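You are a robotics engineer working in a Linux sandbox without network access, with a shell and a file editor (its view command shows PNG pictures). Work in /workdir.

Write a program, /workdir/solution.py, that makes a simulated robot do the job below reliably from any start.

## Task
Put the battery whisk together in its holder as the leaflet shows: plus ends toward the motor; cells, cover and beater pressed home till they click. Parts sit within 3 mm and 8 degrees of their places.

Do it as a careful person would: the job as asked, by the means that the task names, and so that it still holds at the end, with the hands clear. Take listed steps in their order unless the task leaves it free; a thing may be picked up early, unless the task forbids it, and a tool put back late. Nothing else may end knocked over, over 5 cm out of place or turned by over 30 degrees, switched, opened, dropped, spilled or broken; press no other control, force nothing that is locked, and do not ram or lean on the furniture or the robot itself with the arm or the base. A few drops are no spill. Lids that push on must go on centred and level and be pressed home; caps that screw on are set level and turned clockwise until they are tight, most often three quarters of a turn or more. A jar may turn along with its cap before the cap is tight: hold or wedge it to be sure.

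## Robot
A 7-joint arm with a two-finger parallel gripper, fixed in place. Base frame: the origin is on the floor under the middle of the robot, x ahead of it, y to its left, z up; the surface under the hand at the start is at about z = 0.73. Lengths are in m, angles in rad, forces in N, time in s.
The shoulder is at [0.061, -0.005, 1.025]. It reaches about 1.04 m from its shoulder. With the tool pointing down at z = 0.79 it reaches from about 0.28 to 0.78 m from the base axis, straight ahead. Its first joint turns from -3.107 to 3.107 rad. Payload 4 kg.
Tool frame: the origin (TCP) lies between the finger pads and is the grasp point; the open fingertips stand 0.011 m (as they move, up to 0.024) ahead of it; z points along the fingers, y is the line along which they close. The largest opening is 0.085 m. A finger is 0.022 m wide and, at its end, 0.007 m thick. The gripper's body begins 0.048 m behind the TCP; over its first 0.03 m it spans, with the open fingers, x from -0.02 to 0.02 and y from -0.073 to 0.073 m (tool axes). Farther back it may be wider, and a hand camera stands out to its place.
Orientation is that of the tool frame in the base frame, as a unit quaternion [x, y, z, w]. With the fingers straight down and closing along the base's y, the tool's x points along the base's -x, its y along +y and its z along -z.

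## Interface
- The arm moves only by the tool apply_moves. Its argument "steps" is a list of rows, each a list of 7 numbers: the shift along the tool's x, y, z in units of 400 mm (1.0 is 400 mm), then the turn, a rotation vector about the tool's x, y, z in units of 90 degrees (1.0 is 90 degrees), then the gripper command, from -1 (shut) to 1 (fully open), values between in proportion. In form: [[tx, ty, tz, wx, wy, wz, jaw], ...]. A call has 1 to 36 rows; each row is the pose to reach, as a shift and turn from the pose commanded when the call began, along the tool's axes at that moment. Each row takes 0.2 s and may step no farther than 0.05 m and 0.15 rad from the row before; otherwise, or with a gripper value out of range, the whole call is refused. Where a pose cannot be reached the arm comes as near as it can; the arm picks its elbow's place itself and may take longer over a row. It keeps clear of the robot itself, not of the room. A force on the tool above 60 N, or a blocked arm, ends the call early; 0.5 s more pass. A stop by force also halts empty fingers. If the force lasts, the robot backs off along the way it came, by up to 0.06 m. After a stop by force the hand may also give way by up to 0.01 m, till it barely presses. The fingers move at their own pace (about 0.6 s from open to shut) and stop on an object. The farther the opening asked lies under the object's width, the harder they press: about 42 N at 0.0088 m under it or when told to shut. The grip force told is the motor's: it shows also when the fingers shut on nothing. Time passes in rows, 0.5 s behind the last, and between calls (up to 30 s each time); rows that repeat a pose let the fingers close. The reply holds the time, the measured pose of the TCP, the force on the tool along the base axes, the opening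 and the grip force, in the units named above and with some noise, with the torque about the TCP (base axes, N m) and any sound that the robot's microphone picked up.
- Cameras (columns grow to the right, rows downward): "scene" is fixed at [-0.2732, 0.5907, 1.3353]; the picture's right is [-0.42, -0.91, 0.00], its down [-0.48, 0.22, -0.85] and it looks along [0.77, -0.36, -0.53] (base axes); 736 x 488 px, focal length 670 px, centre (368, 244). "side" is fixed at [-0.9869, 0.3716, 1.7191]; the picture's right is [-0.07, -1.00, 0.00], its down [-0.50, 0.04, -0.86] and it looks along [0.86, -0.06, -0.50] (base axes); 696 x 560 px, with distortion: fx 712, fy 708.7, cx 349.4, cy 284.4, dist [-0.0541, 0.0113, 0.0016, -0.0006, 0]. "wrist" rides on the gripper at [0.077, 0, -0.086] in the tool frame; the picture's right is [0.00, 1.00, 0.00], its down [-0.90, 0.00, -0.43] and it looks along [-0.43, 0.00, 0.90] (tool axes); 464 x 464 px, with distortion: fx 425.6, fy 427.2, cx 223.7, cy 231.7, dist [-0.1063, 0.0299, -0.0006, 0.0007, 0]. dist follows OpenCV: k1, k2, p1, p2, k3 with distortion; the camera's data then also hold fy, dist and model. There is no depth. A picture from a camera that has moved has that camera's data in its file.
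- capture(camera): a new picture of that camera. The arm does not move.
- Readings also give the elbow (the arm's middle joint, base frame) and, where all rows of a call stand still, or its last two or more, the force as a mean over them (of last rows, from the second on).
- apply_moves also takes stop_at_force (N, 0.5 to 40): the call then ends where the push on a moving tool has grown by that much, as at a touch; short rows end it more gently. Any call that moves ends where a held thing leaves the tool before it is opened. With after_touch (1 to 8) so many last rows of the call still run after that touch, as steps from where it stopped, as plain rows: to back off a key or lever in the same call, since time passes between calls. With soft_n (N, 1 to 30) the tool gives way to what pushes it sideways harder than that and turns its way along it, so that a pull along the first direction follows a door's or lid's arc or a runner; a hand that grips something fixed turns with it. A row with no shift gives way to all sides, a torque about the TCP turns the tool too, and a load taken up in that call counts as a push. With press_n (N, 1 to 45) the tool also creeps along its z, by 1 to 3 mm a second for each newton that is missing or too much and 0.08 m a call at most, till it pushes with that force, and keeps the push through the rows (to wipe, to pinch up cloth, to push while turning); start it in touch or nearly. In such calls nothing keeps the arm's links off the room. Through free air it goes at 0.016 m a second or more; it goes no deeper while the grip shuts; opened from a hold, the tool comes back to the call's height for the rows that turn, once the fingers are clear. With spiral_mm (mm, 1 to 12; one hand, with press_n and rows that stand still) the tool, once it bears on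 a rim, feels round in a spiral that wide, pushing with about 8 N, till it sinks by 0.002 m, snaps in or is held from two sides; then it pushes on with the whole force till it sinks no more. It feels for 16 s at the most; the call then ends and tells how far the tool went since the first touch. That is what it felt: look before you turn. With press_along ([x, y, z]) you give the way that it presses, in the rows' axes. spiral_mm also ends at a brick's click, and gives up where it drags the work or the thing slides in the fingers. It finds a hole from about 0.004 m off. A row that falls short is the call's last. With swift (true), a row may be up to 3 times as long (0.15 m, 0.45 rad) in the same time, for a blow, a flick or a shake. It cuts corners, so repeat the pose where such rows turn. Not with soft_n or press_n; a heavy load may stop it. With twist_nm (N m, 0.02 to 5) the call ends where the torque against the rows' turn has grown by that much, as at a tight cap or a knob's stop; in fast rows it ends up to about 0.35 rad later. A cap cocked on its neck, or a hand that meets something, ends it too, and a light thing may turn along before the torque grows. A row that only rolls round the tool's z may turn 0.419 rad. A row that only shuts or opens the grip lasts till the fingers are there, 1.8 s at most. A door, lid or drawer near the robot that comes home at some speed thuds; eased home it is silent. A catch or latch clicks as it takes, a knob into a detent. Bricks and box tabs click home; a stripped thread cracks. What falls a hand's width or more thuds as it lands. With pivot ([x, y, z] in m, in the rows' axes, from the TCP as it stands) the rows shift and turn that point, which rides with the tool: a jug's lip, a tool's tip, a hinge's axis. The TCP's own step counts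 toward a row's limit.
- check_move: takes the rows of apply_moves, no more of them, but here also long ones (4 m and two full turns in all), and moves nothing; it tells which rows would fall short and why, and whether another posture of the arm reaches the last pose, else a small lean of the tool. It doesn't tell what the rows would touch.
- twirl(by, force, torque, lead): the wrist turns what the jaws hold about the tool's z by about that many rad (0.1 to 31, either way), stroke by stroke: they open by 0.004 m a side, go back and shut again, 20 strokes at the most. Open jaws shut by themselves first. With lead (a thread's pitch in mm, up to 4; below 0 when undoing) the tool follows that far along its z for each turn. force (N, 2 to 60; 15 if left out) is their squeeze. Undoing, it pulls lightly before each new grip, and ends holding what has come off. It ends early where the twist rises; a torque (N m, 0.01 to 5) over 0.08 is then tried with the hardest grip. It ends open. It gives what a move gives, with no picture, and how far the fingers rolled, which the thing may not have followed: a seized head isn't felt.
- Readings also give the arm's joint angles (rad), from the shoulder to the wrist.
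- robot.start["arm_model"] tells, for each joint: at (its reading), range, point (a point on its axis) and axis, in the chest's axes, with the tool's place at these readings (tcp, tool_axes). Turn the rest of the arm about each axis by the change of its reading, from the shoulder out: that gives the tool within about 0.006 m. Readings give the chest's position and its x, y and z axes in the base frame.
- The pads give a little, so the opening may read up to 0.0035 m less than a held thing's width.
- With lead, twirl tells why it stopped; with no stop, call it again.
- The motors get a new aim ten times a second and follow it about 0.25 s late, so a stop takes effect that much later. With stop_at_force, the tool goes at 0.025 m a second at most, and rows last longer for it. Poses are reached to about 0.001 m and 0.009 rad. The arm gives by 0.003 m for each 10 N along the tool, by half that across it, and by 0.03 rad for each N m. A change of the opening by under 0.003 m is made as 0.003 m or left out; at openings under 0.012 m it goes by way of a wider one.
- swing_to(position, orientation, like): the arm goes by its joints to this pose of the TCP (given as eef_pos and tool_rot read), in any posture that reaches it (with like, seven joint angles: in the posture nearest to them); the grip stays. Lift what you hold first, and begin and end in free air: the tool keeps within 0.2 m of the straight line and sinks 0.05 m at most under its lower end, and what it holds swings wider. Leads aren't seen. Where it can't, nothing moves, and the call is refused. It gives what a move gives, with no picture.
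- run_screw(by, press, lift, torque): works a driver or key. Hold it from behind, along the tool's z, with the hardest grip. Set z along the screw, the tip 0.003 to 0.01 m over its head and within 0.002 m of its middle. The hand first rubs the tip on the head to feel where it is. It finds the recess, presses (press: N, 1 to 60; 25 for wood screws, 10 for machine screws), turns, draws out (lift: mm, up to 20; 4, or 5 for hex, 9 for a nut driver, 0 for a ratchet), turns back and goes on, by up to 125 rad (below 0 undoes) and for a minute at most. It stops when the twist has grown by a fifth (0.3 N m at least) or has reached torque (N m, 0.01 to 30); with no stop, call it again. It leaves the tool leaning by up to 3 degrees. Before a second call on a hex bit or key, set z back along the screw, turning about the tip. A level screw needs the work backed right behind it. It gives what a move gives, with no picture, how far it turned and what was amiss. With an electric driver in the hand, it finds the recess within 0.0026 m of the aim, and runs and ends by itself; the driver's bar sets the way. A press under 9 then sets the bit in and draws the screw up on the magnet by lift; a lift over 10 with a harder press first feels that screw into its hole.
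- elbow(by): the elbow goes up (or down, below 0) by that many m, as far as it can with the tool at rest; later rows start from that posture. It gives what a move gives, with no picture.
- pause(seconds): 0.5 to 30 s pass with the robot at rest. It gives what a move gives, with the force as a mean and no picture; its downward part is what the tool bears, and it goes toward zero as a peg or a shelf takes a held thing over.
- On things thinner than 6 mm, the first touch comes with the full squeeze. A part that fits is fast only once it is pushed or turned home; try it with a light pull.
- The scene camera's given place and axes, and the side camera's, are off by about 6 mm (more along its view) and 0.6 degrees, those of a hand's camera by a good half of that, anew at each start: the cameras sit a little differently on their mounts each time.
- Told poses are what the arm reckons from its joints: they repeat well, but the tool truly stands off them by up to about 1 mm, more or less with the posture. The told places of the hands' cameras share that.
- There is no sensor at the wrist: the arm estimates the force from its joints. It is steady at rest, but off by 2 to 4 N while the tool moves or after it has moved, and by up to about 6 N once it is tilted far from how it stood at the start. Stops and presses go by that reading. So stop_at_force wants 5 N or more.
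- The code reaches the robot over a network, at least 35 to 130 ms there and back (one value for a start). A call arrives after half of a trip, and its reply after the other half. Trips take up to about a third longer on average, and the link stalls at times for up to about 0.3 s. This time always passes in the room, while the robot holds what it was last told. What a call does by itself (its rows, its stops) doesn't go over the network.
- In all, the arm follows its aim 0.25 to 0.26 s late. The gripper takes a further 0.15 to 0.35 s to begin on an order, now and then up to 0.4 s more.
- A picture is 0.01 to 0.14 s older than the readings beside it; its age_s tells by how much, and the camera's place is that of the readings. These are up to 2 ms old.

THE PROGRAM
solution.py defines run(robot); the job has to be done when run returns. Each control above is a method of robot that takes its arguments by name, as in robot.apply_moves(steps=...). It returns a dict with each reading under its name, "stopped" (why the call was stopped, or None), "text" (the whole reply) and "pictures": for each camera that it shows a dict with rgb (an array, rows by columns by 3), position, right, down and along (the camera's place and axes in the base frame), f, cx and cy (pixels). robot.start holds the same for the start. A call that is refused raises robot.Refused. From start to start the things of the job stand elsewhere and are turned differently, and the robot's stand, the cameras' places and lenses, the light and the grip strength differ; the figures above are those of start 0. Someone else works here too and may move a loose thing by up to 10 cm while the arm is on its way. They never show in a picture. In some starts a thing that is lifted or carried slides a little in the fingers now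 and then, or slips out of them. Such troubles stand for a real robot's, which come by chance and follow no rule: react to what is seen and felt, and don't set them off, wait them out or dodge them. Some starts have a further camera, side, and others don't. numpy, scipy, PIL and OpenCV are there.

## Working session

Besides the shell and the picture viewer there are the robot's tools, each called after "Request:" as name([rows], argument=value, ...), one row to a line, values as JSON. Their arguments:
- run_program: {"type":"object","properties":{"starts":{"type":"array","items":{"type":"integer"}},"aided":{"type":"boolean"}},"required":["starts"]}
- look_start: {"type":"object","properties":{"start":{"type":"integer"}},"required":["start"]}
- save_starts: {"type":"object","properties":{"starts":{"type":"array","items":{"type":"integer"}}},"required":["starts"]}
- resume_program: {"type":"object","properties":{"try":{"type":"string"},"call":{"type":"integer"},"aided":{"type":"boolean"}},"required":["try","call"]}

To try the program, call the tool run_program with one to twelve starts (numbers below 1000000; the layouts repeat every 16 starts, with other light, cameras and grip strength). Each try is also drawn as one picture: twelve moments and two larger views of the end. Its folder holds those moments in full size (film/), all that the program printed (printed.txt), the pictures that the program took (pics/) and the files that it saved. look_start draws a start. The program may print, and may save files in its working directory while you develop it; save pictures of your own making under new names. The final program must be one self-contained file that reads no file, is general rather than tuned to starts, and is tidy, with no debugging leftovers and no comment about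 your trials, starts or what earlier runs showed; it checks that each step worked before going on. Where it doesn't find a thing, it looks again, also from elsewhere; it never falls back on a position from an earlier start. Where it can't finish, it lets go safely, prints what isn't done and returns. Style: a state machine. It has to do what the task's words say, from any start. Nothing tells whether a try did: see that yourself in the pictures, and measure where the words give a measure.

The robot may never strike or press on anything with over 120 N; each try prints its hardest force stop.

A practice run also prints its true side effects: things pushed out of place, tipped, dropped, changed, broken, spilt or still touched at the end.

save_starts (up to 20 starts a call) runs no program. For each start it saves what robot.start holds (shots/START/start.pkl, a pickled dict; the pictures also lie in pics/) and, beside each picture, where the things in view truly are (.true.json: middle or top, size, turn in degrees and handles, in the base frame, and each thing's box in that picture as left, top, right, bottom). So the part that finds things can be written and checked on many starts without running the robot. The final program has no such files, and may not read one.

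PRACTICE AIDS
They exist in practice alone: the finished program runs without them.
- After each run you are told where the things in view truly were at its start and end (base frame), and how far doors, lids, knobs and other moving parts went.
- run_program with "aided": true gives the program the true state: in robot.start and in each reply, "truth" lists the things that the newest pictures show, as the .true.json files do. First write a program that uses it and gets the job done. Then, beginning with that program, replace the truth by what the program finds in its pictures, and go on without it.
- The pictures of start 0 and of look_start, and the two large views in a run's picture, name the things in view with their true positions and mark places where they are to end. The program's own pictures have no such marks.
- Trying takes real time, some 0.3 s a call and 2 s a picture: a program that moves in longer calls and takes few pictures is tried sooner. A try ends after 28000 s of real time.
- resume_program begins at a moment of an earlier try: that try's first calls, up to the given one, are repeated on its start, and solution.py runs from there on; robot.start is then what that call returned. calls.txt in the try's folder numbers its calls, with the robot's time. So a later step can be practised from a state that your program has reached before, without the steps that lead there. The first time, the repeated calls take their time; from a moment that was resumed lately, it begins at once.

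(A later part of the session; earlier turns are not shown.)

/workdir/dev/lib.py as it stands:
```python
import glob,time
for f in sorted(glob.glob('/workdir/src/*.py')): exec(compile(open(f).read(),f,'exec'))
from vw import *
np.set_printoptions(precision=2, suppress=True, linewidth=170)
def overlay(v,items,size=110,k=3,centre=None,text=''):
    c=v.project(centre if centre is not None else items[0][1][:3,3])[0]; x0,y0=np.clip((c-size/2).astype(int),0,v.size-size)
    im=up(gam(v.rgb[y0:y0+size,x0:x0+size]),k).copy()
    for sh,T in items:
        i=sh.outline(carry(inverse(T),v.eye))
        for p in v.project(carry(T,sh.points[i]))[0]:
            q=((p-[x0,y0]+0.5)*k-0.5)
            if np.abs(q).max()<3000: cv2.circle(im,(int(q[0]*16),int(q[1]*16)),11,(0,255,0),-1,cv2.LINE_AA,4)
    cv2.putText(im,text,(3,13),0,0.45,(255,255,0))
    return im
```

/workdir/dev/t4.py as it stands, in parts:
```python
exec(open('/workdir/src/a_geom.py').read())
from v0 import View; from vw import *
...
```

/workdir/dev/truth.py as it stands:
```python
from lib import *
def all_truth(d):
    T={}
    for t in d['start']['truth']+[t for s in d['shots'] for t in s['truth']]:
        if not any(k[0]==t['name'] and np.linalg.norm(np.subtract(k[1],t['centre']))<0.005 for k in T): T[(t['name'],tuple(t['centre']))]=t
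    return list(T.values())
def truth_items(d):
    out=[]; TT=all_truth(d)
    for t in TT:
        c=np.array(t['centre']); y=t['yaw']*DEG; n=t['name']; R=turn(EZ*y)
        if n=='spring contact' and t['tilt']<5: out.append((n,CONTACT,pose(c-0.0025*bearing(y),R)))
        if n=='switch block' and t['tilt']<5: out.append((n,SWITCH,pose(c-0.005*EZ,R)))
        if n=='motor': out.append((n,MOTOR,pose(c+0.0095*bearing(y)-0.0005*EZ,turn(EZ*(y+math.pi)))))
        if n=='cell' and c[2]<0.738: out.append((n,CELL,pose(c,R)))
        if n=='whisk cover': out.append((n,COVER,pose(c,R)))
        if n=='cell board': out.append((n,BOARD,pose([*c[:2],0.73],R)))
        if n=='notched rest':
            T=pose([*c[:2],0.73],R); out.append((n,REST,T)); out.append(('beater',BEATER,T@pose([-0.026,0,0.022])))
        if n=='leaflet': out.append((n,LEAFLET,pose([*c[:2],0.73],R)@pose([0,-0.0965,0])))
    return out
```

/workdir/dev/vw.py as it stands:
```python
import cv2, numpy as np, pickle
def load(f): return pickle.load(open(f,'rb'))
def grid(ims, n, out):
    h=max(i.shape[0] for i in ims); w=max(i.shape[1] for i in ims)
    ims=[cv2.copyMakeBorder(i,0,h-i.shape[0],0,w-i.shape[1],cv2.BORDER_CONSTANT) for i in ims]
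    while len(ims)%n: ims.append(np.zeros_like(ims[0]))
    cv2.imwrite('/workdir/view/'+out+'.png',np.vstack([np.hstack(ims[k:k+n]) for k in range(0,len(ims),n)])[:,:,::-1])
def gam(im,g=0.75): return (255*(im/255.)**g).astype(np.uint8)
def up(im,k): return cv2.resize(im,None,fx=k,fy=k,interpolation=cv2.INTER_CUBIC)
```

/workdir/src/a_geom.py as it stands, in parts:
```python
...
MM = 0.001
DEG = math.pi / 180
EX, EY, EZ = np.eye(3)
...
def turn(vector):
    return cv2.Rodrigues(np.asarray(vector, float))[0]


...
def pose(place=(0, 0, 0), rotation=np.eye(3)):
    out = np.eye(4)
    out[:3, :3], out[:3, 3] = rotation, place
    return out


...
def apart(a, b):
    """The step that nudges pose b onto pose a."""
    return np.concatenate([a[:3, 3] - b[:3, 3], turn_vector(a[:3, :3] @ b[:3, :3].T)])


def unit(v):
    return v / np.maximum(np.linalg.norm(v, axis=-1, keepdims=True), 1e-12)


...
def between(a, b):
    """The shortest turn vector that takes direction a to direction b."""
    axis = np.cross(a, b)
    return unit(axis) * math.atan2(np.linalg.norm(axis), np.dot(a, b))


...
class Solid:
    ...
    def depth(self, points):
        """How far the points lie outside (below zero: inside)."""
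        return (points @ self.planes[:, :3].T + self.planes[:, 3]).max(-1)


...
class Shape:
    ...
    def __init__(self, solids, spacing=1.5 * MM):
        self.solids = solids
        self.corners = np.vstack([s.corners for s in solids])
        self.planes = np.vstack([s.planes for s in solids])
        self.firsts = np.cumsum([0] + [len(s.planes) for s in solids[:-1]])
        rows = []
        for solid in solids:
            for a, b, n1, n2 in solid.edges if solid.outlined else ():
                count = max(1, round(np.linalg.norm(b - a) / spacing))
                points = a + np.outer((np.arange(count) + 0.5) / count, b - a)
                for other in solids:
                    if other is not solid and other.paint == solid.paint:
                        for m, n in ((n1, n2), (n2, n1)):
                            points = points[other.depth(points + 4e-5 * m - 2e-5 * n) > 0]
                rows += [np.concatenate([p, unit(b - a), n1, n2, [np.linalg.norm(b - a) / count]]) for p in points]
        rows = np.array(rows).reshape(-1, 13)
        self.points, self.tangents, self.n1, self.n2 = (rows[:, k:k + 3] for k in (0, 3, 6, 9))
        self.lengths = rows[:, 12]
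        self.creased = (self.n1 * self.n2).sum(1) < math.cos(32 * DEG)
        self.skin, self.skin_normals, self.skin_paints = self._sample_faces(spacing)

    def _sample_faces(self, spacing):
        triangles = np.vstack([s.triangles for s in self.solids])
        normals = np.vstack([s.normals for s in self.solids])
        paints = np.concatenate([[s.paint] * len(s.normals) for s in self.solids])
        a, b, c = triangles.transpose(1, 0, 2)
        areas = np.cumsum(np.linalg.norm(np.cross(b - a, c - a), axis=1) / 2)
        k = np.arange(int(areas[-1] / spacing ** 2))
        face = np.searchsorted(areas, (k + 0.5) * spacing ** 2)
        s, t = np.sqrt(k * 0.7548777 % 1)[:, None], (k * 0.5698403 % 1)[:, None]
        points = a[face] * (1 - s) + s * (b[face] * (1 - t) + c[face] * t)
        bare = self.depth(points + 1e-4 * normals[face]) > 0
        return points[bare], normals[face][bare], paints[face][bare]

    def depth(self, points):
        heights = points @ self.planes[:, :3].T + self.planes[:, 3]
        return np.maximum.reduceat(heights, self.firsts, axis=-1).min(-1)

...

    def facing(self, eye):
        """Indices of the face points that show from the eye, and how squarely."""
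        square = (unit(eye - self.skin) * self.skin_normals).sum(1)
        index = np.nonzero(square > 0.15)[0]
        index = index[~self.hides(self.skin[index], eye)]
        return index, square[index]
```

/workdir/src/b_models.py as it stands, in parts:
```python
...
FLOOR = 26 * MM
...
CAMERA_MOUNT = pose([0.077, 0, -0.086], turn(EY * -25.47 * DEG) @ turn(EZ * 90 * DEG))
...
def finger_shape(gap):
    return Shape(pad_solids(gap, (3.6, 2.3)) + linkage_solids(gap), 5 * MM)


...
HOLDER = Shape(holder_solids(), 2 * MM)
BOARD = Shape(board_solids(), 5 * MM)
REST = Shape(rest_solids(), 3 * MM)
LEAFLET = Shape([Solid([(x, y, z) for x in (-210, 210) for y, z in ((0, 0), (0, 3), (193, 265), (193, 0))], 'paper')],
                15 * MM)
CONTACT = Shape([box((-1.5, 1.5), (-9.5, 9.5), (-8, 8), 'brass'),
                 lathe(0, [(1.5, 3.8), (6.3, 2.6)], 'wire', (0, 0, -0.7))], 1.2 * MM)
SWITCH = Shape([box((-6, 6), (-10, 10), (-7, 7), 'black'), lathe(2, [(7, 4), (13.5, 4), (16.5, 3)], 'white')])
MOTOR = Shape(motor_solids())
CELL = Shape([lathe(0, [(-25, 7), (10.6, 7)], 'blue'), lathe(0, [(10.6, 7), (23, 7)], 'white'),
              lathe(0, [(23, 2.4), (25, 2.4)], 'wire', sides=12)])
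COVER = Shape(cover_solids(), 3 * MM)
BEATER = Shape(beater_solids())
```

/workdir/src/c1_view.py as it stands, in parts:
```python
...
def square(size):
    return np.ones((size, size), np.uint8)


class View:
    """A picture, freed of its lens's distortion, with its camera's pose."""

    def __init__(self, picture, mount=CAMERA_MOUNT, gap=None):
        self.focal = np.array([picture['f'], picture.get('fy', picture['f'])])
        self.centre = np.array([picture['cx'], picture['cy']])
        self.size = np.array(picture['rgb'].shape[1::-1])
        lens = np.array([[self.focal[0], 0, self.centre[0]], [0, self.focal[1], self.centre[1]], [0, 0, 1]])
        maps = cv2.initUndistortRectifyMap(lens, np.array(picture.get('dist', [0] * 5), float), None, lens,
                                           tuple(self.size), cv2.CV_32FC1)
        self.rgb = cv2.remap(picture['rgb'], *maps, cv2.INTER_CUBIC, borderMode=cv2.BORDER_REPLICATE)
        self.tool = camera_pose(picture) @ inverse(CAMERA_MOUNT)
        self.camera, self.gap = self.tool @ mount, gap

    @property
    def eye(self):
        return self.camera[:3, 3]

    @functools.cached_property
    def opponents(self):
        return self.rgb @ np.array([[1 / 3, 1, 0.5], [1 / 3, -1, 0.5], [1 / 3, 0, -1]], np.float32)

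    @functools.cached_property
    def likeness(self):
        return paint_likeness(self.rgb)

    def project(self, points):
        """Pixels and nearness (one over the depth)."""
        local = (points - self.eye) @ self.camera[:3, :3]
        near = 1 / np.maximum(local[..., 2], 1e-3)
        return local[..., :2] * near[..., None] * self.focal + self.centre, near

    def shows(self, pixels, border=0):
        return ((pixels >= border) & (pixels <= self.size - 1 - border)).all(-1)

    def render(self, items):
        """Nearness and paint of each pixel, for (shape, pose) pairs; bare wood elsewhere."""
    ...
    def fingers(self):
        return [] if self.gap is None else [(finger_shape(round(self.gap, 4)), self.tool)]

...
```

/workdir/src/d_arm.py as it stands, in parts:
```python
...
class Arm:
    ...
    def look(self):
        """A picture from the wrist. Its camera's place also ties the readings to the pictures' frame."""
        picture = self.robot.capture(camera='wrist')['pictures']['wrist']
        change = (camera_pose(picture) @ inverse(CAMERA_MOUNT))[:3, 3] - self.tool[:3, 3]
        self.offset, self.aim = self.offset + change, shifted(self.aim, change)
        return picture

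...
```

View /workdir/view/o.png

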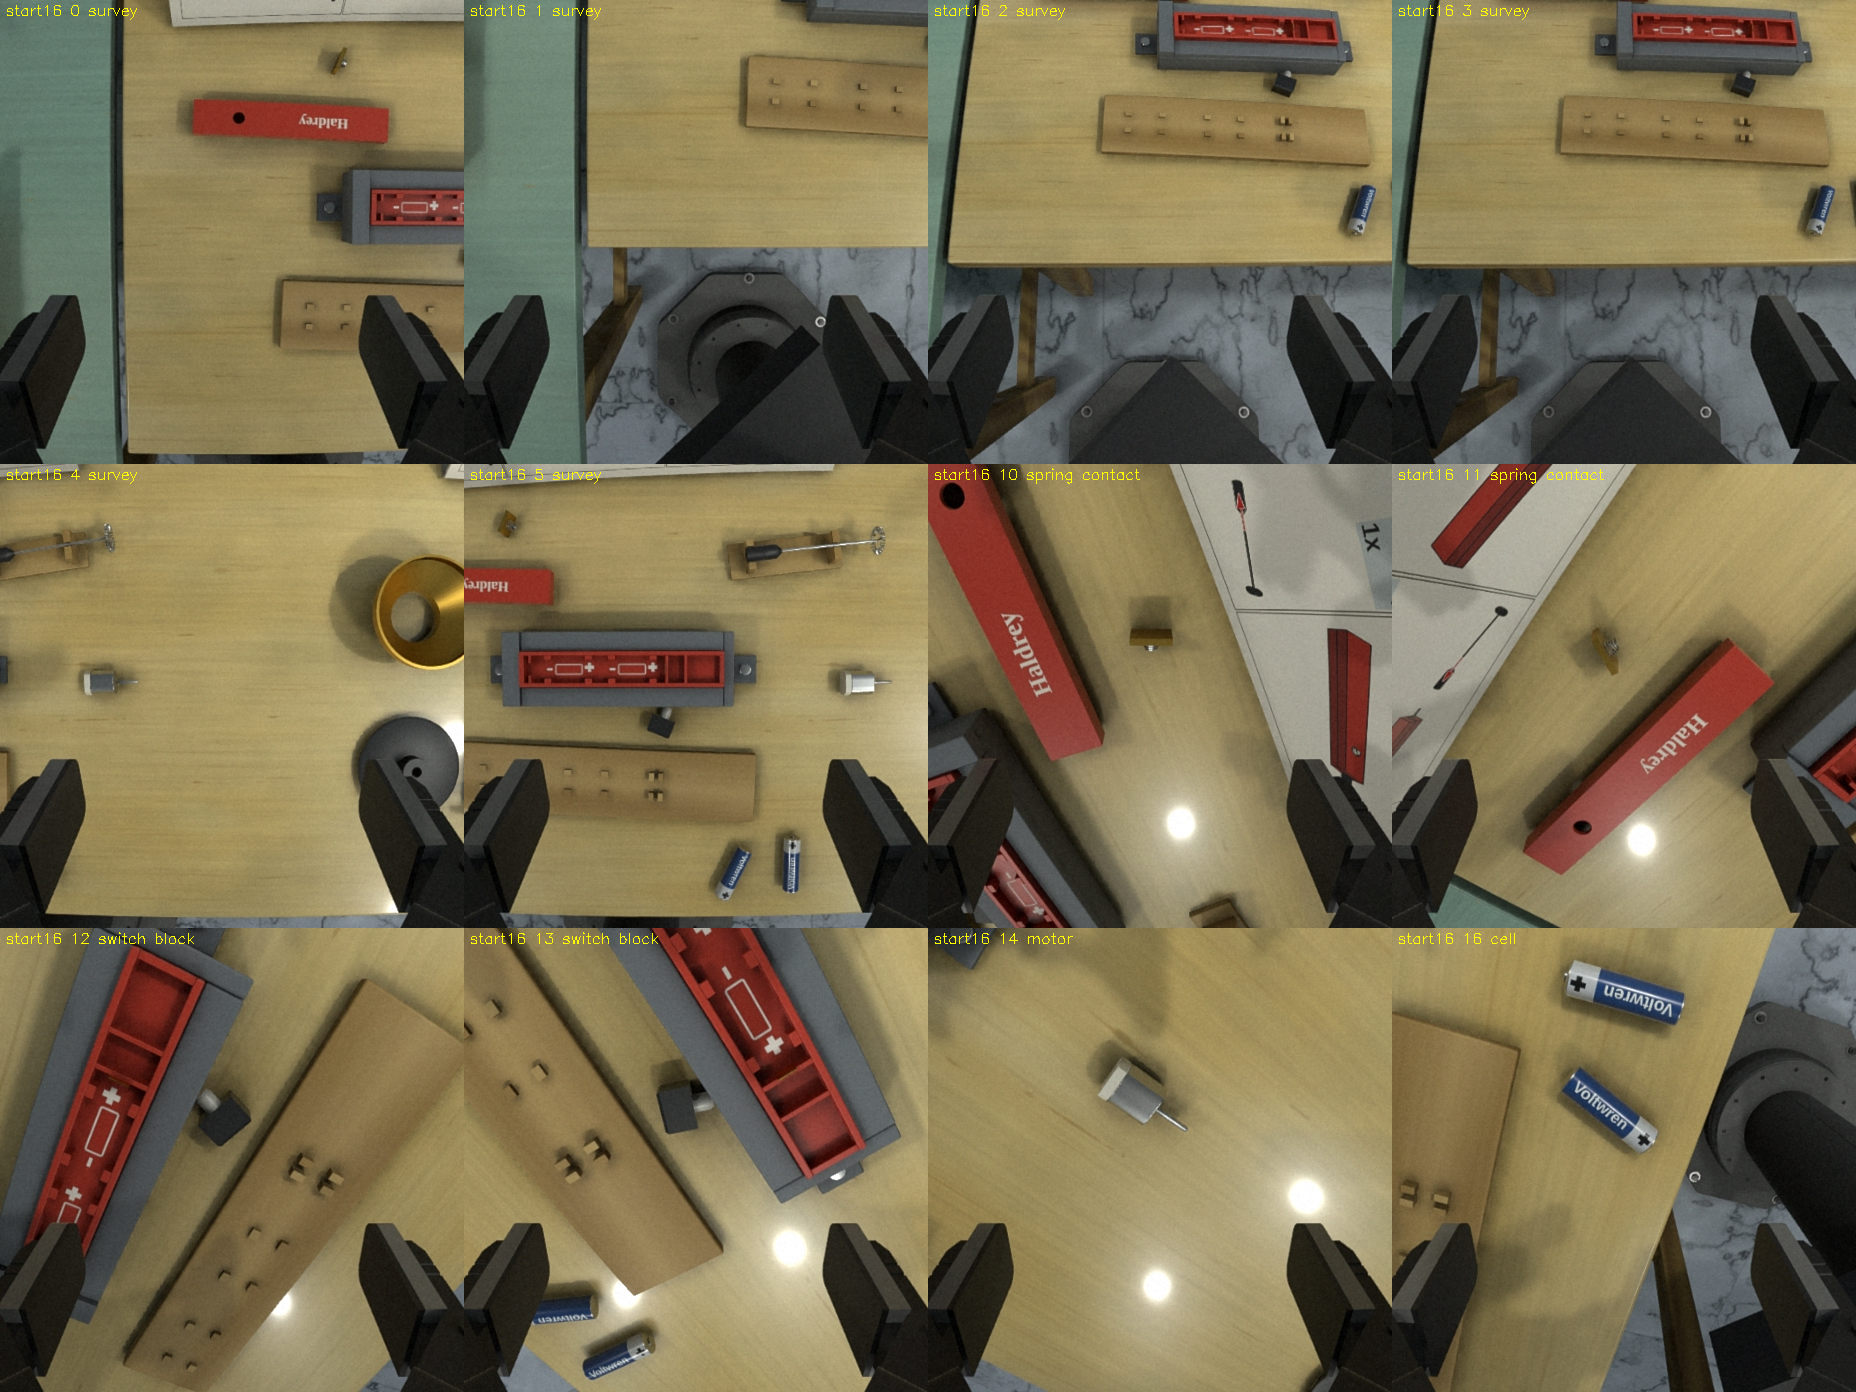

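```bash
cd /workdir && cat > dev/u4.py <<'EOF'
from lib import *
S=load('/workdir/dev/cols.pkl')
def gmm(x,k,it=60):
    rng=np.random.default_rng(0); o=np.argsort(x[:,0]); mu=np.array([x[c].mean(0) for c in np.array_split(o,k)]); sd=np.tile(x.std(0),(k,1)); w=np.ones(k)/k
    for _ in range(it):
        lp=np.log(w)-np.log(sd).sum(1)-0.5*(((x[:,None]-mu)/sd)**2).sum(2)-2.757
        p=np.exp(lp); r=p/(p.sum(1,keepdims=True)+0.01); n=r.sum(0); w=n/n.sum(); mu=r.T@x/n[:,None]; sd=np.sqrt(np.einsum('nk,nkd->kd',r,(x[:,None]-mu)**2)/n[:,None])+1e-3
    return w,mu,sd
for p in PAINTS:
    x=np.vstack(S[p]); y=x[:,2]; d=x[:,1]-0.24*y+0.18*np.minimum(y,0)**2
    w,mu,sd=gmm(np.c_[x[:,0],y,d],4 if p in('wood','red','white','brass','black') else 3)
    print(p)
    for a,b,c in zip(w,mu,sd): print('   %.2f'%a,b.round(3).tolist(),c.round(3).tolist())
EOF
./py dev/u4.py
```

```text
wood
   0.11 [-0.408, -0.019, 0.002] [0.208, 0.05, 0.016]
   0.26 [-0.157, 0.02, 0.003] [0.082, 0.039, 0.009]
   0.55 [-0.014, 0.001, -0.001] [0.046, 0.033, 0.007]
   0.08 [0.132, -0.132, 0.009] [0.103, 0.057, 0.009]
red
   0.20 [-1.427, 0.292, 0.848] [0.303, 0.107, 0.126]
   0.23 [-0.691, 0.155, 0.694] [0.194, 0.049, 0.042]
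   0.40 [-0.734, 0.262, 0.789] [0.164, 0.036, 0.032]
   0.18 [-0.507, 0.0, 0.473] [0.3, 0.113, 0.12]
grey
   0.20 [-0.902, -0.287, 0.019] [0.272, 0.104, 0.036]
   0.38 [-0.666, -0.418, 0.002] [0.199, 0.048, 0.014]
   0.42 [-0.374, -0.453, 0.003] [0.082, 0.021, 0.012]
brass
   0.13 [-1.616, 0.747, 0.853] [0.121, 0.156, 0.105]
   0.26 [-0.923, 0.781, 0.012] [0.182, 0.175, 0.028]
   0.52 [-0.695, 0.433, 0.009] [0.17, 0.104, 0.03]
   0.09 [-0.197, 0.32, -0.001] [0.329, 0.14, 0.021]
white
   0.26 [-0.43, -0.25, 0.01] [0.229, 0.127, 0.011]
   0.40 [0.043, -0.388, 0.016] [0.167, 0.058, 0.009]
   0.21 [0.244, -0.375, 0.021] [0.058, 0.05, 0.013]
   0.13 [0.216, -0.308, 0.08] [0.082, 0.031, 0.044]
hand
   0.20 [-1.399, -0.409, -0.009] [0.38, 0.043, 0.038]
   0.51 [-1.323, -0.222, 0.018] [0.137, 0.072, 0.03]
   0.29 [-0.799, -0.262, 0.016] [0.456, 0.131, 0.017]
steel
   0.34 [-0.421, -0.141, 0.005] [0.125, 0.115, 0.01]
   0.42 [-0.302, -0.438, 0.009] [0.18, 0.036, 0.012]
   0.24 [0.398, -0.369, 0.025] [0.198, 0.037, 0.016]
black
   0.10 [-2.3, -0.112, 0.323] [0.133, 0.128, 0.167]
   0.29 [-1.213, -0.077, 0.007] [0.299, 0.09, 0.02]
   0.24 [-1.214, -0.333, 0.017] [0.143, 0.08, 0.024]
   0.38 [-1.023, -0.401, 0.018] [0.232, 0.037, 0.015]
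blue
   0.47 [-0.705, -0.688, 0.011] [0.325, 0.202, 0.02]
   0.31 [-0.804, -0.99, -0.025] [0.141, 0.094, 0.026]
   0.22 [-0.032, -0.561, 0.009] [0.156, 0.066, 0.014]
brown
   0.11 [-1.013, 0.204, 0.055] [0.204, 0.091, 0.022]
   0.37 [-0.432, 0.09, 0.052] [0.158, 0.045, 0.013]
   0.52 [-0.187, 0.051, 0.047] [0.077, 0.032, 0.01]
paper
   0.08 [-0.402, -0.238, 0.074] [0.275, 0.105, 0.116]
   0.46 [0.059, -0.305, 0.014] [0.086, 0.027, 0.009]
   0.46 [0.188, -0.334, 0.018] [0.045, 0.016, 0.008]
wire
   0.10 [-0.731, -0.067, 0.021] [0.197, 0.153, 0.028]
   0.55 [-0.388, -0.174, 0.011] [0.208, 0.097, 0.014]
   0.35 [-0.14, -0.314, 0.019] [0.227, 0.054, 0.011]
```

```bash
cd /workdir && cat > src/c2_paint.py <<'EOF'


# -------------------------------------------------------------------- colours
# A colour is told against the table's as (light, yellow, red), on a log scale.
# Each paint is a mixture; a row holds a share, a middle and a spread.

MIXTURES = {
    'wood': [(.6, -.05, 0, 0, .11, .045, .014), (.25, -.45, 0, 0, .28, .06, .018),
             (.12, .15, -.14, .01, .12, .07, .014), (.03, .55, -.3, .02, .2, .06, .02)],
    'brown': [(.5, -.17, .04, .047, .11, .05, .014), (.5, -.55, .11, .052, .35, .07, .018)],
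    'red': [(.5, -.7, .22, .75, .25, .09, .11), (.25, -1.5, .28, .8, .45, .14, .2), (.25, -.5, 0, .45, .35, .13, .15)],
    'grey': [(.7, -.5, -.44, 0, .22, .05, .02), (.3, -.95, -.28, .02, .35, .11, .04)],
    'brass': [(.55, -.7, .43, .01, .22, .11, .035), (.3, -1, .75, .01, .4, .22, .04), (.15, -.1, .33, 0, .35, .14, .03)],
    'white': [(.6, .13, -.38, .02, .17, .06, .02), (.3, -.4, -.28, .01, .27, .12, .02), (.1, 0, -.28, .12, .3, .08, .1)],
    'steel': [(.3, -.42, -.17, .01, .18, .11, .018), (.45, -.33, -.43, .01, .22, .05, .018),
              (.25, .35, -.37, .02, .25, .05, .02)],
    'black': [(.55, -1.1, -.38, .02, .27, .07, .025), (.35, -1.25, -.13, .01, .33, .12, .03),
              (.1, -2, -.15, .15, .4, .16, .2)],
    'blue': [(.5, -.75, -.87, -.01, .25, .17, .04), (.3, -.15, -.58, .01, .25, .1, .025),
             (.2, -1, -.55, .01, .25, .14, .03)],
    'wire': [(.6, -.4, -.18, .01, .28, .12, .02), (.4, -.05, -.33, .02, .3, .07, .02)],
    'paper': [(.8, .12, -.32, .015, .13, .04, .016), (.2, -.3, -.28, .03, .3, .09, .04)],
    'hand': [(.7, -1.35, -.27, .01, .3, .13, .04), (.3, -.8, -.28, .02, .45, .13, .025)],
}
PAINTS = list(MIXTURES)
OPPONENTS = np.array([[1 / 3, 0.5, 1], [1 / 3, 0.5, -1], [1 / 3, -1, 0]], np.float32)
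PALE_WOOD = np.array([4.9, 0.37, 0.06])


def log_colours(rgb):
    return np.log(cv2.GaussianBlur(rgb.astype(np.float32), (0, 0), 0.8) + 10) @ OPPONENTS


def table_colour(colours, guess, widths):
    """The commonest colour near the guess, found with ever narrower windows."""
    colours = colours.reshape(-1, 3)
    for width in widths:
        weights = np.exp(-0.5 * (((colours - guess) / (width * np.array([0.2, 0.05, 0.015]))) ** 2).sum(1))
        guess = (weights @ colours + 20 * guess) / (weights.sum() + 20)
    return guess


def paint_likeness(colours):
    """For each paint, the log likelihood of each pixel's colour."""
    light, yellow, red = np.moveaxis(colours.astype(np.float32), -1, 0)
    red = red - 0.24 * yellow + 0.18 * np.minimum(yellow, 0) ** 2
    return np.array([np.log(0.05 + sum(
        share / (15.7 * s1 * s2 * s3) * np.exp(-0.5 * np.minimum(
            ((light - m1) / s1) ** 2 + ((yellow - m2) / s2) ** 2 + ((red - m3) / s3) ** 2, 60))
        for share, m1, m2, m3, s1, s2, s3 in mixture)) for mixture in MIXTURES.values()])
EOF
cat > dev/u5.py <<'EOF'
from lib import *
for run in sorted(glob.glob('/workdir/runs/009_*')):
    d=load(run+'/data.pkl')
    W=np.array([table_colour(log_colours(s['pic']['rgb'])[::4,::4],PALE_WOOD,(4,3,2,1.5,1,1,1,1)) for s in d['shots']])
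    print(run[-2:],np.median(W,0).round(3).tolist(),(W.min(0)-np.median(W,0)).round(3).tolist(),(W.max(0)-np.median(W,0)).round(3).tolist())
for k in range(16):
    s=load(f'/workdir/shots/{k}/start.pkl'); print(k,table_colour(log_colours(s['pictures']['wrist']['rgb'])[::4,::4],PALE_WOOD,(4,3,2,1.5,1,1,1,1)).round(3).tolist())
grid([load(f'/workdir/shots/{k}/start.pkl')['pictures']['wrist']['rgb'][::2,::2] for k in range(16)],8,'o')
EOF
./py dev/u5.py
```

```text
16 [4.907, 0.433, 0.1] [-0.104, -0.061, -0.016] [0.098, 0.029, 0.007]
17 [4.911, 0.308, 0.007] [-0.157, -0.032, -0.012] [0.113, 0.034, 0.002]
18 [4.802, 0.365, 0.078] [-0.104, -0.016, -0.006] [0.115, 0.024, 0.008]
19 [4.924, 0.377, 0.09] [-0.16, -0.03, -0.007] [0.191, 0.03, 0.006]
20 [4.673, 0.453, 0.118] [-0.072, -0.024, -0.009] [0.106, 0.037, 0.011]
21 [4.728, 0.387, 0.085] [-0.122, -0.036, -0.008] [0.114, 0.033, 0.01]
22 [4.751, 0.376, 0.103] [-0.076, -0.051, -0.01] [0.12, 0.025, 0.005]
23 [4.957, 0.377, 0.048] [-0.205, -0.038, -0.006] [0.106, 0.034, 0.012]
0 [4.804, 0.312, 0.047]
1 [4.863, 0.383, 0.067]
2 [4.752, 0.382, 0.063]
3 [4.685, 0.354, 0.054]
4 [5.002, 0.367, 0.084]
5 [4.683, 0.398, 0.083]
6 [4.899, 0.309, 0.038]
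7 [4.804, 0.38, 0.072]
8 [4.744, 0.409, 0.111]
9 [4.839, 0.424, 0.113]
10 [4.667, 0.418, 0.12]
11 [4.937, 0.348, 0.036]
12 [5.196, 0.406, 0.087]
13 [4.867, 0.423, 0.099]
14 [4.906, 0.421, 0.111]
15 [4.817, 0.462, 0.117]
```

View /workdir/view/o.png

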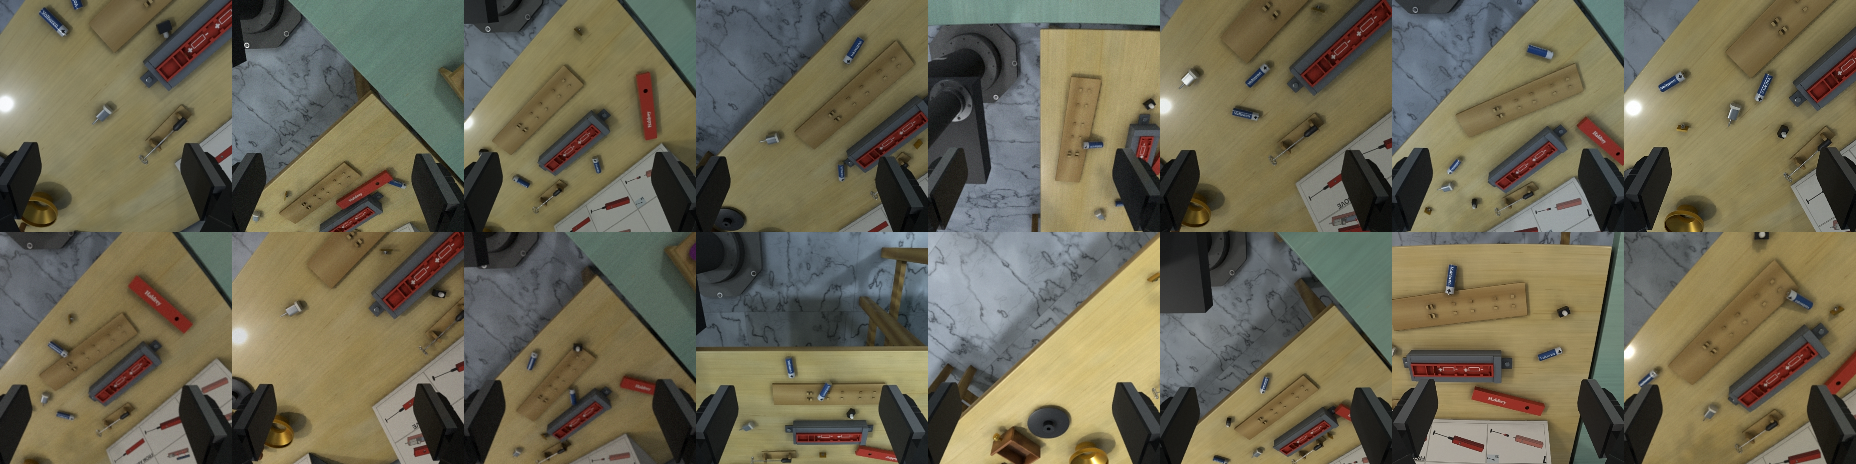

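```bash
cd /workdir && ./py - <<'EOF'
import re
s=open('src/a_geom.py').read()
s=s.replace('''        self.skin, self.skin_normals, self.skin_paints = self._sample_faces(spacing)

    def _sample_faces(self, spacing):
        triangles = np.vstack([s.triangles for s in self.solids])
        normals = np.vstack([s.normals for s in self.solids])
        paints = np.concatenate([[s.paint] * len(s.normals) for s in self.solids])
        a, b, c = triangles.transpose(1, 0, 2)
        areas = np.cumsum(np.linalg.norm(np.cross(b - a, c - a), axis=1) / 2)
        k = np.arange(int(areas[-1] / spacing ** 2))
        face = np.searchsorted(areas, (k + 0.5) * spacing ** 2)
        s, t = np.sqrt(k * 0.7548777 % 1)[:, None], (k * 0.5698403 % 1)[:, None]
        points = a[face] * (1 - s) + s * (b[face] * (1 - t) + c[face] * t)
        bare = self.depth(points + 1e-4 * normals[face]) > 0
        return points[bare], normals[face][bare], paints[face][bare]
''','''        self.radius = np.linalg.norm(np.ptp(self.corners, axis=0)) / 2

    @functools.cached_property
    def skin(self):
        """Points strewn evenly over the open faces, in mixed order, with their normals and paints."""
        triangles = np.vstack([s.triangles for s in self.solids])
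        normals = np.vstack([s.normals for s in self.solids])
        paints = np.concatenate([[PAINTS.index(s.paint)] * len(s.normals) for s in self.solids])
        a, b, c = triangles.transpose(1, 0, 2)
        areas = np.cumsum(np.linalg.norm(np.cross(b - a, c - a), axis=1))
        k = np.arange(2000)
        face = np.searchsorted(areas, k * 0.6180340 % 1 * areas[-1])
        s, t = np.sqrt(k * 0.7548777 % 1)[:, None], (k * 0.5698403 % 1)[:, None]
        points = a[face] * (1 - s) + s * (b[face] * (1 - t) + c[face] * t)
        bare = np.all([self.depth(points + d * MM * normals[face]) > 0 for d in (0.2, 2, 5)], axis=0)
        return points[bare], normals[face][bare], paints[face][bare]

    @functools.cached_property
    def stances(self):
        """The rotations in which the shape can lie on a table; the upright one comes first."""
        hull = ConvexHull(self.corners)
        ups = [EZ]
        for plane in hull.equations:
            foot = -plane[3] * plane[:3]
            if (hull.equations[:, :3] @ foot + hull.equations[:, 3]).max() < 0.1 * MM:
                ups += [-plane[:3]] if (np.array(ups) @ -plane[:3]).max() < math.cos(20 * DEG) else []
        return np.array([turn(between(up, EZ)) for up in ups])
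''')
s=s[:s.index('\n    def facing(')]
s=s.replace('''    axis = np.cross(a, b)
    return unit(axis) * math.atan2(np.linalg.norm(axis), np.dot(a, b))''','''    axis = np.cross(a, b)
    sine = np.linalg.norm(axis)
    return (axis / sine if sine > 1e-9 else EX) * math.atan2(sine, np.dot(a, b))''')
open('src/a_geom.py','w').write(s)
s=open('src/c1_view.py').read()
s=s.replace("def __init__(self, picture, mount=CAMERA_MOUNT, gap=None):","def __init__(self, picture, mount, gap):")
s=s.replace('''        self.camera, self.gap = self.tool @ mount, gap
''','''        self.camera, self.gap = self.tool @ mount, gap
        self.opponents = self.rgb @ OPPONENTS
        colours = log_colours(self.rgb)
        wood = table_colour(colours[::4, ::4], PALE_WOOD, (4, 3, 2, 1.5, 1, 1, 1))
        self.likeness = paint_likeness(colours - wood)
''')
a=s.index("    @functools.cached_property\n    def opponents"); b=s.index("    def project")
s=s[:a]+s[b:]
s=s.replace("return [] if self.gap is None else [(finger_shape(round(self.gap, 4)), self.tool)]","return [(finger_shape(round(self.gap, 4)), self.tool)]")
s=s.replace('''    def shows(self''','''    def rays(self, pixels):
        """The steps, per unit of depth, along which the pixels look."""
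        flat = (pixels - self.centre) / self.focal
        return np.concatenate([flat, np.ones_like(flat[..., :1])], -1) @ self.camera[:3, :3].T

    def shows(self''')
open('src/c1_view.py','w').write(s)
EOF
git init -q . 2>/dev/null; mv src/c2_paint.py src/a2_paint.py; mv src/a_geom.py src/a1_geom.py; ls src
cat > src/c2_find.py <<'EOF'


# ------------------------------------------------------------- finding things

RANDOM = np.random.default_rng(1)
STRAY = -2.0


def disc(size):
    return cv2.getStructuringElement(cv2.MORPH_ELLIPSE, (int(size) | 1,) * 2)


class Sight:
    """A view set against the known things: where does a paint fit better than what should be there?"""

    def __init__(self, view, items, table, widest=None):
        self.view, self.table = view, table
        self.near, self.paint = view.render(items + view.fingers())
        self.blocked = cv2.dilate(self.near, square(5))
        base = np.max([np.where(cv2.dilate(np.uint8(self.paint == k), square(4)), view.likeness[k], -3)
                       for k in np.unique(self.paint)], axis=0)
        self.void = cv2.dilate(np.uint8(np.isin(self.paint, (PAINTS.index('paper'), PAINTS.index('hand')))), square(9)) > 0
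        self.strange = (base < STRAY) & ~self.void
        if widest:
            size = widest * view.focal[0] / (view.eye[2] - table) / 3
            small = cv2.morphologyEx(np.uint8(self.strange[::3, ::3]), cv2.MORPH_CLOSE, square(3))
            clutter = cv2.dilate(cv2.morphologyEx(small, cv2.MORPH_OPEN, disc(size)), square(3))
            self.void |= cv2.resize(clutter, tuple(view.size), interpolation=cv2.INTER_NEAREST) > 0
        self.gain = np.where(self.void, 0, np.tanh((view.likeness - base) / 4)).astype(np.float32)

    def rate(self, shape, rotations, places, count):
        """How well the shape's colours agree, in many poses at once; about one where all of them do."""
        points, normals, paints = (np.ascontiguousarray(a[:count].T) for a in shape.skin)
        view, score = self.view, np.zeros(len(places))
        pixels, near = view.project(places)
        index = np.nonzero(view.shows(pixels, -(shape.radius * 2 * view.focal[0] * near)[:, None]) & (near < 50))[0]
        rotations = np.float32(view.camera[:3, :3].T @ rotations[index])
        local = rotations @ np.float32(points) + np.float32((places[index] - view.eye) @ view.camera[:3, :3])[..., None]
        near = 1 / np.maximum(local[:, 2], 0.01)
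        x, y = (np.rint(local[:, k] * near * view.focal[k] + view.centre[k]).astype(int) for k in (0, 1))
        facing = np.maximum(-(rotations @ np.float32(normals) * local).sum(1) * near, 0)
        facing *= (x >= 0) & (x < view.size[0]) & (y >= 0) & (y < view.size[1])
        x, y = x.clip(0, view.size[0] - 1), y.clip(0, view.size[1] - 1)
        score[index] = 4 * (facing * (near * 1.01 > self.near[y, x]) * self.gain[paints, y, x]).mean(1)
        return score

    def leads(self, paint, around):
        """Pixels that may show the paint, within around = (point, radius), and how strongly."""
        strength = cv2.GaussianBlur(self.gain[PAINTS.index(paint)], (0, 0), 1.5)
        y, x = np.nonzero(strength > 0.15)
        pixels = np.column_stack([x, y])
        off = np.linalg.norm(np.cross(unit(self.view.rays(pixels)), around[0] - self.view.eye), axis=1)
        return pixels, strength[y, x] ** 2 * (off < around[1])

    def guesses(self, shape, paint, stances, pixels):
        """Random resting poses of the shape that put the paint at the pixels."""
        count = len(pixels)
        stance = RANDOM.integers(len(stances), size=count) * (RANDOM.random(count) > 0.3)
        rotations = Rotation.from_rotvec(np.outer(RANDOM.random(count) * 2 * math.pi, EZ)).as_matrix() @ stances[stance]
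        points = shape.skin[0][shape.skin[2] == PAINTS.index(paint)]
        arms = (rotations @ points[RANDOM.integers(len(points), size=count), :, None])[..., 0]
        eye, rays, near = self.view.eye, self.view.rays(pixels), self.near[pixels[:, 1], pixels[:, 0]]
        ground = np.where((near > 0) & (RANDOM.random(count) < 0.6), eye[2] + rays[:, 2] / (near + 1e-9), self.table)
        height = ground - (stances[:, 2] @ shape.corners.T).min(1)[stance] + arms[:, 2]
        return rotations, eye + rays * ((height - eye[2]) / rays[:, 2])[:, None] - arms

    def agreement(self, shape, at):
        """The mean gain over the pixels that the shape would cover, and the share of them that show."""
        near, paint = self.view.render([(shape, at)])
        y, x = np.nonzero((near * 1.01 > self.near) & (near > 0) & ~self.void)
        return self.gain[paint[y, x], y, x].sum(), len(y)


def distinct(shape, rotations, places, scores, count):
    """Indices of the best poses that differ from each other."""
    left, keep = np.argsort(-scores), []
    while len(left) and len(keep) < count:
        keep.append(left[0])
        close = np.linalg.norm(places[left] - places[keep[-1]], axis=1) < 6 * MM + shape.radius / 4
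        alike = (rotations[left] * rotations[keep[-1]]).sum((1, 2)) > 1 + 2 * math.cos(35 * DEG)
        left = left[~(close & alike)]
    return np.array(keep)


def evolve(shape, sights, rotations, places, leeway, stages):
    """Improves poses by random trials. leeway scales the steps along and about the base's axes."""
    def rate(rotations, places, count):
        return sum(sight.rate(shape, rotations, places, count) for sight in sights)

    scores = rate(rotations, places, 100)
    for families, brood, step, count in stages:
        keep = distinct(shape, rotations, places, scores, families)
        steps = RANDOM.normal(size=(len(keep), brood, 6)) * RANDOM.uniform(0.3, 1.2, (len(keep), brood, 1))
        steps *= np.array(leeway) * step * MM * (np.arange(brood) > 0)[:, None]
        turns = Rotation.from_rotvec(steps[..., 3:].reshape(-1, 3) * 1.3 / shape.radius).as_matrix()
        rotations = turns @ np.repeat(rotations[keep], brood, axis=0)
        places = (places[keep, None] + steps[..., :3]).reshape(-1, 3)
        scores = rate(rotations, places, count)
        best = scores.reshape(-1, brood).argmax(1) + brood * np.arange(len(keep))
        rotations, places, scores = rotations[best], places[best], scores[best]
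    return [(scores[k], pose(places[k], rotations[k])) for k in distinct(shape, rotations, places, scores, 12)]


def hunt(shape, paint, stances, sights, around, leeway):
    """Likely poses of the shape in the sights, with their scores, the best first."""
    leads = [sight.leads(paint, around) for sight in sights]
    total = sum(strength.sum() for _, strength in leads)
    if total < 1:
        return []
    guesses = [sight.guesses(shape, paint, stances, RANDOM.choice(
        pixels, math.ceil(4000 * strength.sum() / total), p=strength / strength.sum()))
        for sight, (pixels, strength) in zip(sights, leads) if strength.sum() > 0]
    wide = max(3, shape.radius / MM / 7)
    stages = [(60, 30, wide, 150), (40, 30, wide / 1.5, 200), (24, 40, wide / 2, 300), (16, 40, wide / 3, 400),
              (12, 40, 1, 500), (12, 40, 0.6, 700)]
    return evolve(shape, sights, *map(np.concatenate, zip(*guesses)), leeway, stages)
EOF
cat > dev/w1.py <<'EOF'
from truth import *
import sys
cal=load('/workdir/dev/cal.pkl'); ims=[]
UP=np.eye(3)[None]; FLAT=(1,1,0,0,0,1)
for run,(H,M) in cal.items():
    d=load(run+'/data.pkl'); t0=time.time(); table=H[2,3]-FLOOR
    V=[View(s['pic'],M,s['gap']) for s in d['shots'] if s['tag'] in('survey','holder')]
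    TI=truth_items(d); items=[(HOLDER,H)]; print(run[-2:],'views %.1f'%(time.time()-t0))
    for name,shape,paint,st,lee,wid in (('leaflet',LEAFLET,'paper',UP,FLAT,None),('cell board',BOARD,'brown',UP,FLAT,None),('notched rest',REST,'brown',UP,FLAT,None),
        ('whisk cover',COVER,'red',0,0,.045),('cell',CELL,'blue',0,0,.045),('cell',CELL,'blue',0,0,.045),('beater',BEATER,'black',0,0,.045),('switch block',SWITCH,'black',0,0,.045),('motor',MOTOR,'steel',0,0,.045),('spring contact',CONTACT,'brass',0,0,.045)):
        t0=time.time(); S=[Sight(v,items,table,wid) for v in V]; t1=time.time()
        r=hunt(shape,paint,shape.stances if wid else st,S,(H[:3,3],0.6),lee or (1,1,.5,.4,.4,1))
        if not r: print('  ',name,'none'); continue
        sc,T=r[0]; items.append((shape,T))
        tr=[T2 for n,_,T2 in TI if n==name]
        e=min((apart(T,T2) for T2 in tr),key=lambda e:np.linalg.norm(e[:3])) if tr else np.zeros(6)*np.nan
        other=max([s for s,T2 in r if np.linalg.norm(T2[:3,3]-T[:3,3])>0.03]+[0]); ag=np.sum([s.agreement(shape,T) for s in S],0)
        print('   %-15s %.2f other %.2f ag %.2f'%(name,sc,other,ag[0]/max(ag[1],1)),(e[:3]*1000).round(0),(e[3:]/DEG).round(0),'%.1f %.1f'%(t1-t0,time.time()-t1))
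    if len(sys.argv)>1 and run.endswith(sys.argv[1]):
        S=[Sight(v,items,table,.045) for v in V[:6]]
        grid([overlay(v,items,464,1) for v in V[:6]]+[np.dstack([s.strange*255,s.void*100,s.paint*20]).astype(np.uint8) for s in S],6,'o')
EOF
./py dev/w1.py 16
```

```text
a1_geom.py
a2_paint.py
b_models.py
c1_view.py
c3_calib.py
d_arm.py
16 views 0.5
   leaflet         0.41 other 0.40 ag 0.39 [-345. -205.   -0.] [  0.   0. 177.] 0.3 0.6
   cell board      7.57 other 5.86 ag 0.77 [-2.  1. -0.] [  0.   0. 179.] 0.2 0.7
   notched rest    1.36 other 0.14 ag 0.51 [-1. -1. -0.] [  -0.   -0. -179.] 0.2 0.3
   whisk cover     1.89 other 1.13 ag 0.76 [ 1.  0. -3.] [ 118. -129.    4.] 0.2 0.5
   cell            3.62 other 1.98 ag 0.73 [-2. -1.  1.] [-33. -16.   1.] 0.2 0.4
   cell            1.91 other 0.00 ag 0.54 [ 60. 149.   1.] [  59.  -88. -113.] 0.2 0.4
   beater          0.96 other 0.73 ag 0.26 [-155.  -42.  -12.] [-113.  -63.   82.] 0.2 0.4
   switch block    1.11 other 1.01 ag 0.21 [nan nan nan] [nan nan nan] 0.2 0.3
   motor           1.82 other 0.00 ag 0.64 [ 2.  1. -0.] [  1.   2. -12.] 0.2 0.3
   spring contact  1.21 other 1.16 ag 0.81 [ 325. -437.   -4.] [  90. -122.  -74.] 0.2 0.1
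17 views 0.4
   leaflet         0.35 other 0.34 ag 0.46 [-196. -306.   -0.] [  -0.   -0. -176.] 0.2 0.6
   cell board      6.21 other 4.07 ag 0.82 [ 2. -0. -0.] [ 0.  0. -0.] 0.1 0.7
   notched rest    2.22 other 1.19 ag 0.55 [ 0.  2. -0.] [0. 0. 1.] 0.1 0.4
   whisk cover     4.39 other 2.23 ag 0.70 [ 1.  0. -4.] [-97. -82. 122.] 0.2 0.5
   cell            1.97 other 1.90 ag 0.87 [ -83. -261.   -1.] [-57. -51. -33.] 0.2 0.3
   cell            1.92 other 1.92 ag 0.83 [2. 1. 1.] [ 6.  4. -1.] 0.2 0.3
   beater          2.38 other 0.95 ag 0.79 [0. 1. 1.] [-72.  42.  -2.] 0.2 0.5
   switch block    2.89 other 0.00 ag 0.60 [ 1.  2. -0.] [ 1.  3. -7.] 0.2 0.3
   motor           1.96 other 1.81 ag 0.49 [2. 2. 0.] [-22. -74. 141.] 0.2 0.3
   spring contact  1.22 other 0.00 ag 0.80 [ 428. -104.   -2.] [-11.  83. -92.] 0.2 0.1
18 views 0.4
   leaflet         0.44 other 0.37 ag 0.44 [-381. -191.   -0.] [  -0.   -0. -178.] 0.2 0.6
   cell board      7.02 other 4.89 ag 0.82 [-1.  1. -0.] [ 0.  0. -0.] 0.1 0.7
   notched rest    1.78 other 0.99 ag 0.58 [ 2. -2. -0.] [0. 0. 1.] 0.2 0.4
   whisk cover     2.21 other 1.04 ag 0.71 [0. 1. 2.] [-39. 169. -10.] 0.2 0.5
   cell            3.31 other 3.01 ag 0.79 [-0.  0. -2.] [164.  45.  -0.] 0.2 0.4
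   cell            3.01 other 0.00 ag 0.82 [-0. -0. -2.] [ 3.  4. -2.] 0.2 0.3
   beater          1.49 other 1.36 ag 0.53 [-454.   14.  -15.] [-37.  39.   1.] 0.2 0.4
   switch block    1.09 other 1.07 ag 0.89 [ 238. -129.   -3.] [ 88. -87. 105.] 0.2 0.2
   motor           1.24 other 0.93 ag 0.61 [-405.  173.   -1.] [-58.  59.  14.] 0.2 0.3
   spring contact  1.23 other 0.00 ag 0.80 [ 607. -285.   -3.] [-71. -69. -13.] 0.2 0.1
19 views 0.3
   leaflet         0.37 other 0.37 ag 0.50 [-313. -241.   -1.] [  -0.   -0. -179.] 0.2 0.6
   cell board      5.77 other 3.60 ag 0.74 [ 2. -0. -1.] [ 0.  0. -1.] 0.1 0.6
   notched rest    2.96 other 0.82 ag 0.59 [ 2. -0. -1.] [ 0.  0. -0.] 0.1 0.3
   whisk cover     0.88 other 0.53 ag 0.76 [ 1. -1.  2.] [  59. -121. -120.] 0.2 0.5
   cell            3.45 other 3.37 ag 0.77 [ 3.  1. -1.] [-57.  28.  -1.] 0.2 0.4
   cell            3.39 other 0.00 ag 0.77 [ 3. -0. -2.] [-2.  2. -1.] 0.2 0.4
   beater          2.45 other 0.00 ag 0.81 [ 2. -1. -1.] [ 19. -14.   1.] 0.2 0.5
   switch block    1.03 other 0.79 ag 0.60 [3. 2. 0.] [   0.    6. -178.] 0.2 0.2
   motor           2.30 other 0.00 ag 0.60 [ 4.  1. -1.] [-61. 164.  -3.] 0.2 0.3
   spring contact  2.62 other 1.19 ag 0.67 [ 1.  0. -1.] [-2.  1. -1.] 0.2 0.2
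20 views 0.4
   leaflet         0.84 other 0.64 ag 0.40 [-108. -387.   -0.] [  -0.   -0. -180.] 0.2 0.6
   cell board      7.21 other 5.29 ag 0.80 [ 1.  1. -0.] [ 0.  0. -0.] 0.1 0.6
   notched rest    0.19 other 0.17 ag 0.01 [-196.  -30.   -0.] [  0.   0. -26.] 0.2 0.5
   whisk cover     2.23 other 1.48 ag 0.76 [-3.  1.  8.] [ 45. 122. 123.] 0.2 0.6
   cell            6.70 other 0.00 ag 0.72 [-189. -108.    7.] [168.  -6. -33.] 0.2 0.5
   cell            2.02 other 0.00 ag 0.84 [ 1.  2. -2.] [ -0. -79.  -0.] 0.2 0.2
   beater          0.69 other 0.67 ag 0.27 [-121.  -69.  -14.] [-45.  12.  -7.] 0.2 0.5
   switch block    1.32 other 0.00 ag 0.64 [-1.  2. -1.] [ -7.  -4. 174.] 0.2 0.4
   motor           0.38 other 0.33 ag 0.11 [-134.  104.   -1.] [ 80. -43.  13.] 0.2 0.3
   spring contact  1.12 other 0.00 ag 0.71 [-0.  3. -3.] [-2. -3.  0.] 0.2 0.2
21 views 0.4
   leaflet         0.41 other 0.34 ag 0.45 [-346. -218.   -0.] [  -0.   -0. -178.] 0.2 0.6
   cell board      6.70 other 4.84 ag 0.78 [-1.  1. -0.] [0. 0. 0.] 0.2 0.6
   notched rest    1.78 other 0.75 ag 0.54 [ 2. -2. -0.] [  -0.   -0. -179.] 0.1 0.3
   whisk cover     1.55 other 0.55 ag 0.76 [-1.  1.  3.] [-103.  -84. -117.] 0.2 0.4
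   cell            2.03 other 2.00 ag 0.82 [ 1.  1. -0.] [ -32. -127.    1.] 0.2 0.2
   cell            2.02 other 1.05 ag 0.72 [-0.  1.  1.] [-2. -8.  1.] 0.2 0.2
   beater          1.47 other 1.18 ag 0.77 [ 1. -0. -4.] [ 79. -87.   2.] 0.2 0.3
   switch block    4.38 other 0.00 ag 0.68 [ 1. -0.  1.] [-0. -2. -2.] 0.2 0.4
   motor           1.13 other 0.00 ag 0.92 [ 232. -120.    1.] [140. 111.  -2.] 0.2 0.1
   spring contact  4.11 other 1.46 ag 0.75 [-0.  0.  0.] [174. -45.   2.] 0.2 0.2
22 views 0.3
   leaflet         0.34 other 0.30 ag 0.45 [-338. -158.   -0.] [  -0.   -0. -178.] 0.2 0.6
   cell board      4.66 other 3.16 ag 0.78 [ 1. -0. -0.] [  0.   0. 180.] 0.1 0.5
   notched rest    1.97 other 0.46 ag 0.50 [ 0.  1. -0.] [ 0.  0. -0.] 0.1 0.3
   whisk cover     1.40 other 0.99 ag 0.77 [ 2.  2. -2.] [63. 76. -1.] 0.2 0.4
   cell            2.63 other 1.87 ag 0.75 [2. 1. 0.] [-4.  6. -1.] 0.2 0.3
   cell            1.86 other 0.92 ag 0.81 [ 0.  2. -1.] [-27. -79.   3.] 0.2 0.3
   beater          2.59 other 0.00 ag 0.78 [ 1.  1. -2.] [ 0. -1. -0.] 0.2 0.5
   switch block    1.41 other 0.94 ag 0.65 [0. 2. 1.] [  3.  -2. 179.] 0.2 0.2
   motor           2.96 other 1.91 ag 0.70 [3. 2. 1.] [-35.  74. -10.] 0.2 0.3
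   spring contact  1.22 other 1.16 ag 0.79 [175. -12.  -1.] [ 53. -62. 147.] 0.2 0.1
23 views 0.3
   leaflet         0.31 other 0.31 ag 0.43 [-186. -354.   -1.] [  0.   0. 176.] 0.2 0.6
   cell board      5.96 other 3.81 ag 0.84 [ 2. -1. -1.] [0. 0. 0.] 0.1 0.6
   notched rest    1.81 other 1.24 ag 0.61 [ 0.  1. -1.] [  0.   0. 179.] 0.2 0.3
   whisk cover     2.71 other 1.90 ag 0.74 [ 1.  4. -8.] [ 114. -131.   -4.] 0.2 0.5
   cell            3.71 other 2.71 ag 0.77 [ 3.  1. -1.] [2. 1. 2.] 0.2 0.3
   cell            2.72 other 2.21 ag 0.83 [-0.  2. -0.] [-47.  84.  -1.] 0.2 0.2
   beater          0.88 other 0.73 ag 0.52 [-216. -247.  -18.] [ 85. -79.  -2.] 0.2 0.2
   switch block    1.12 other 0.00 ag 0.90 [ 155. -267.   -5.] [ -40. -133.  109.] 0.2 0.2
   motor           3.18 other 0.00 ag 0.71 [0. 3. 1.] [-174.   40.    1.] 0.2 0.3
   spring contact  1.25 other 0.00 ag 0.81 [220.   6.  -3.] [ 60. -57. 136.] 0.2 0.1
```

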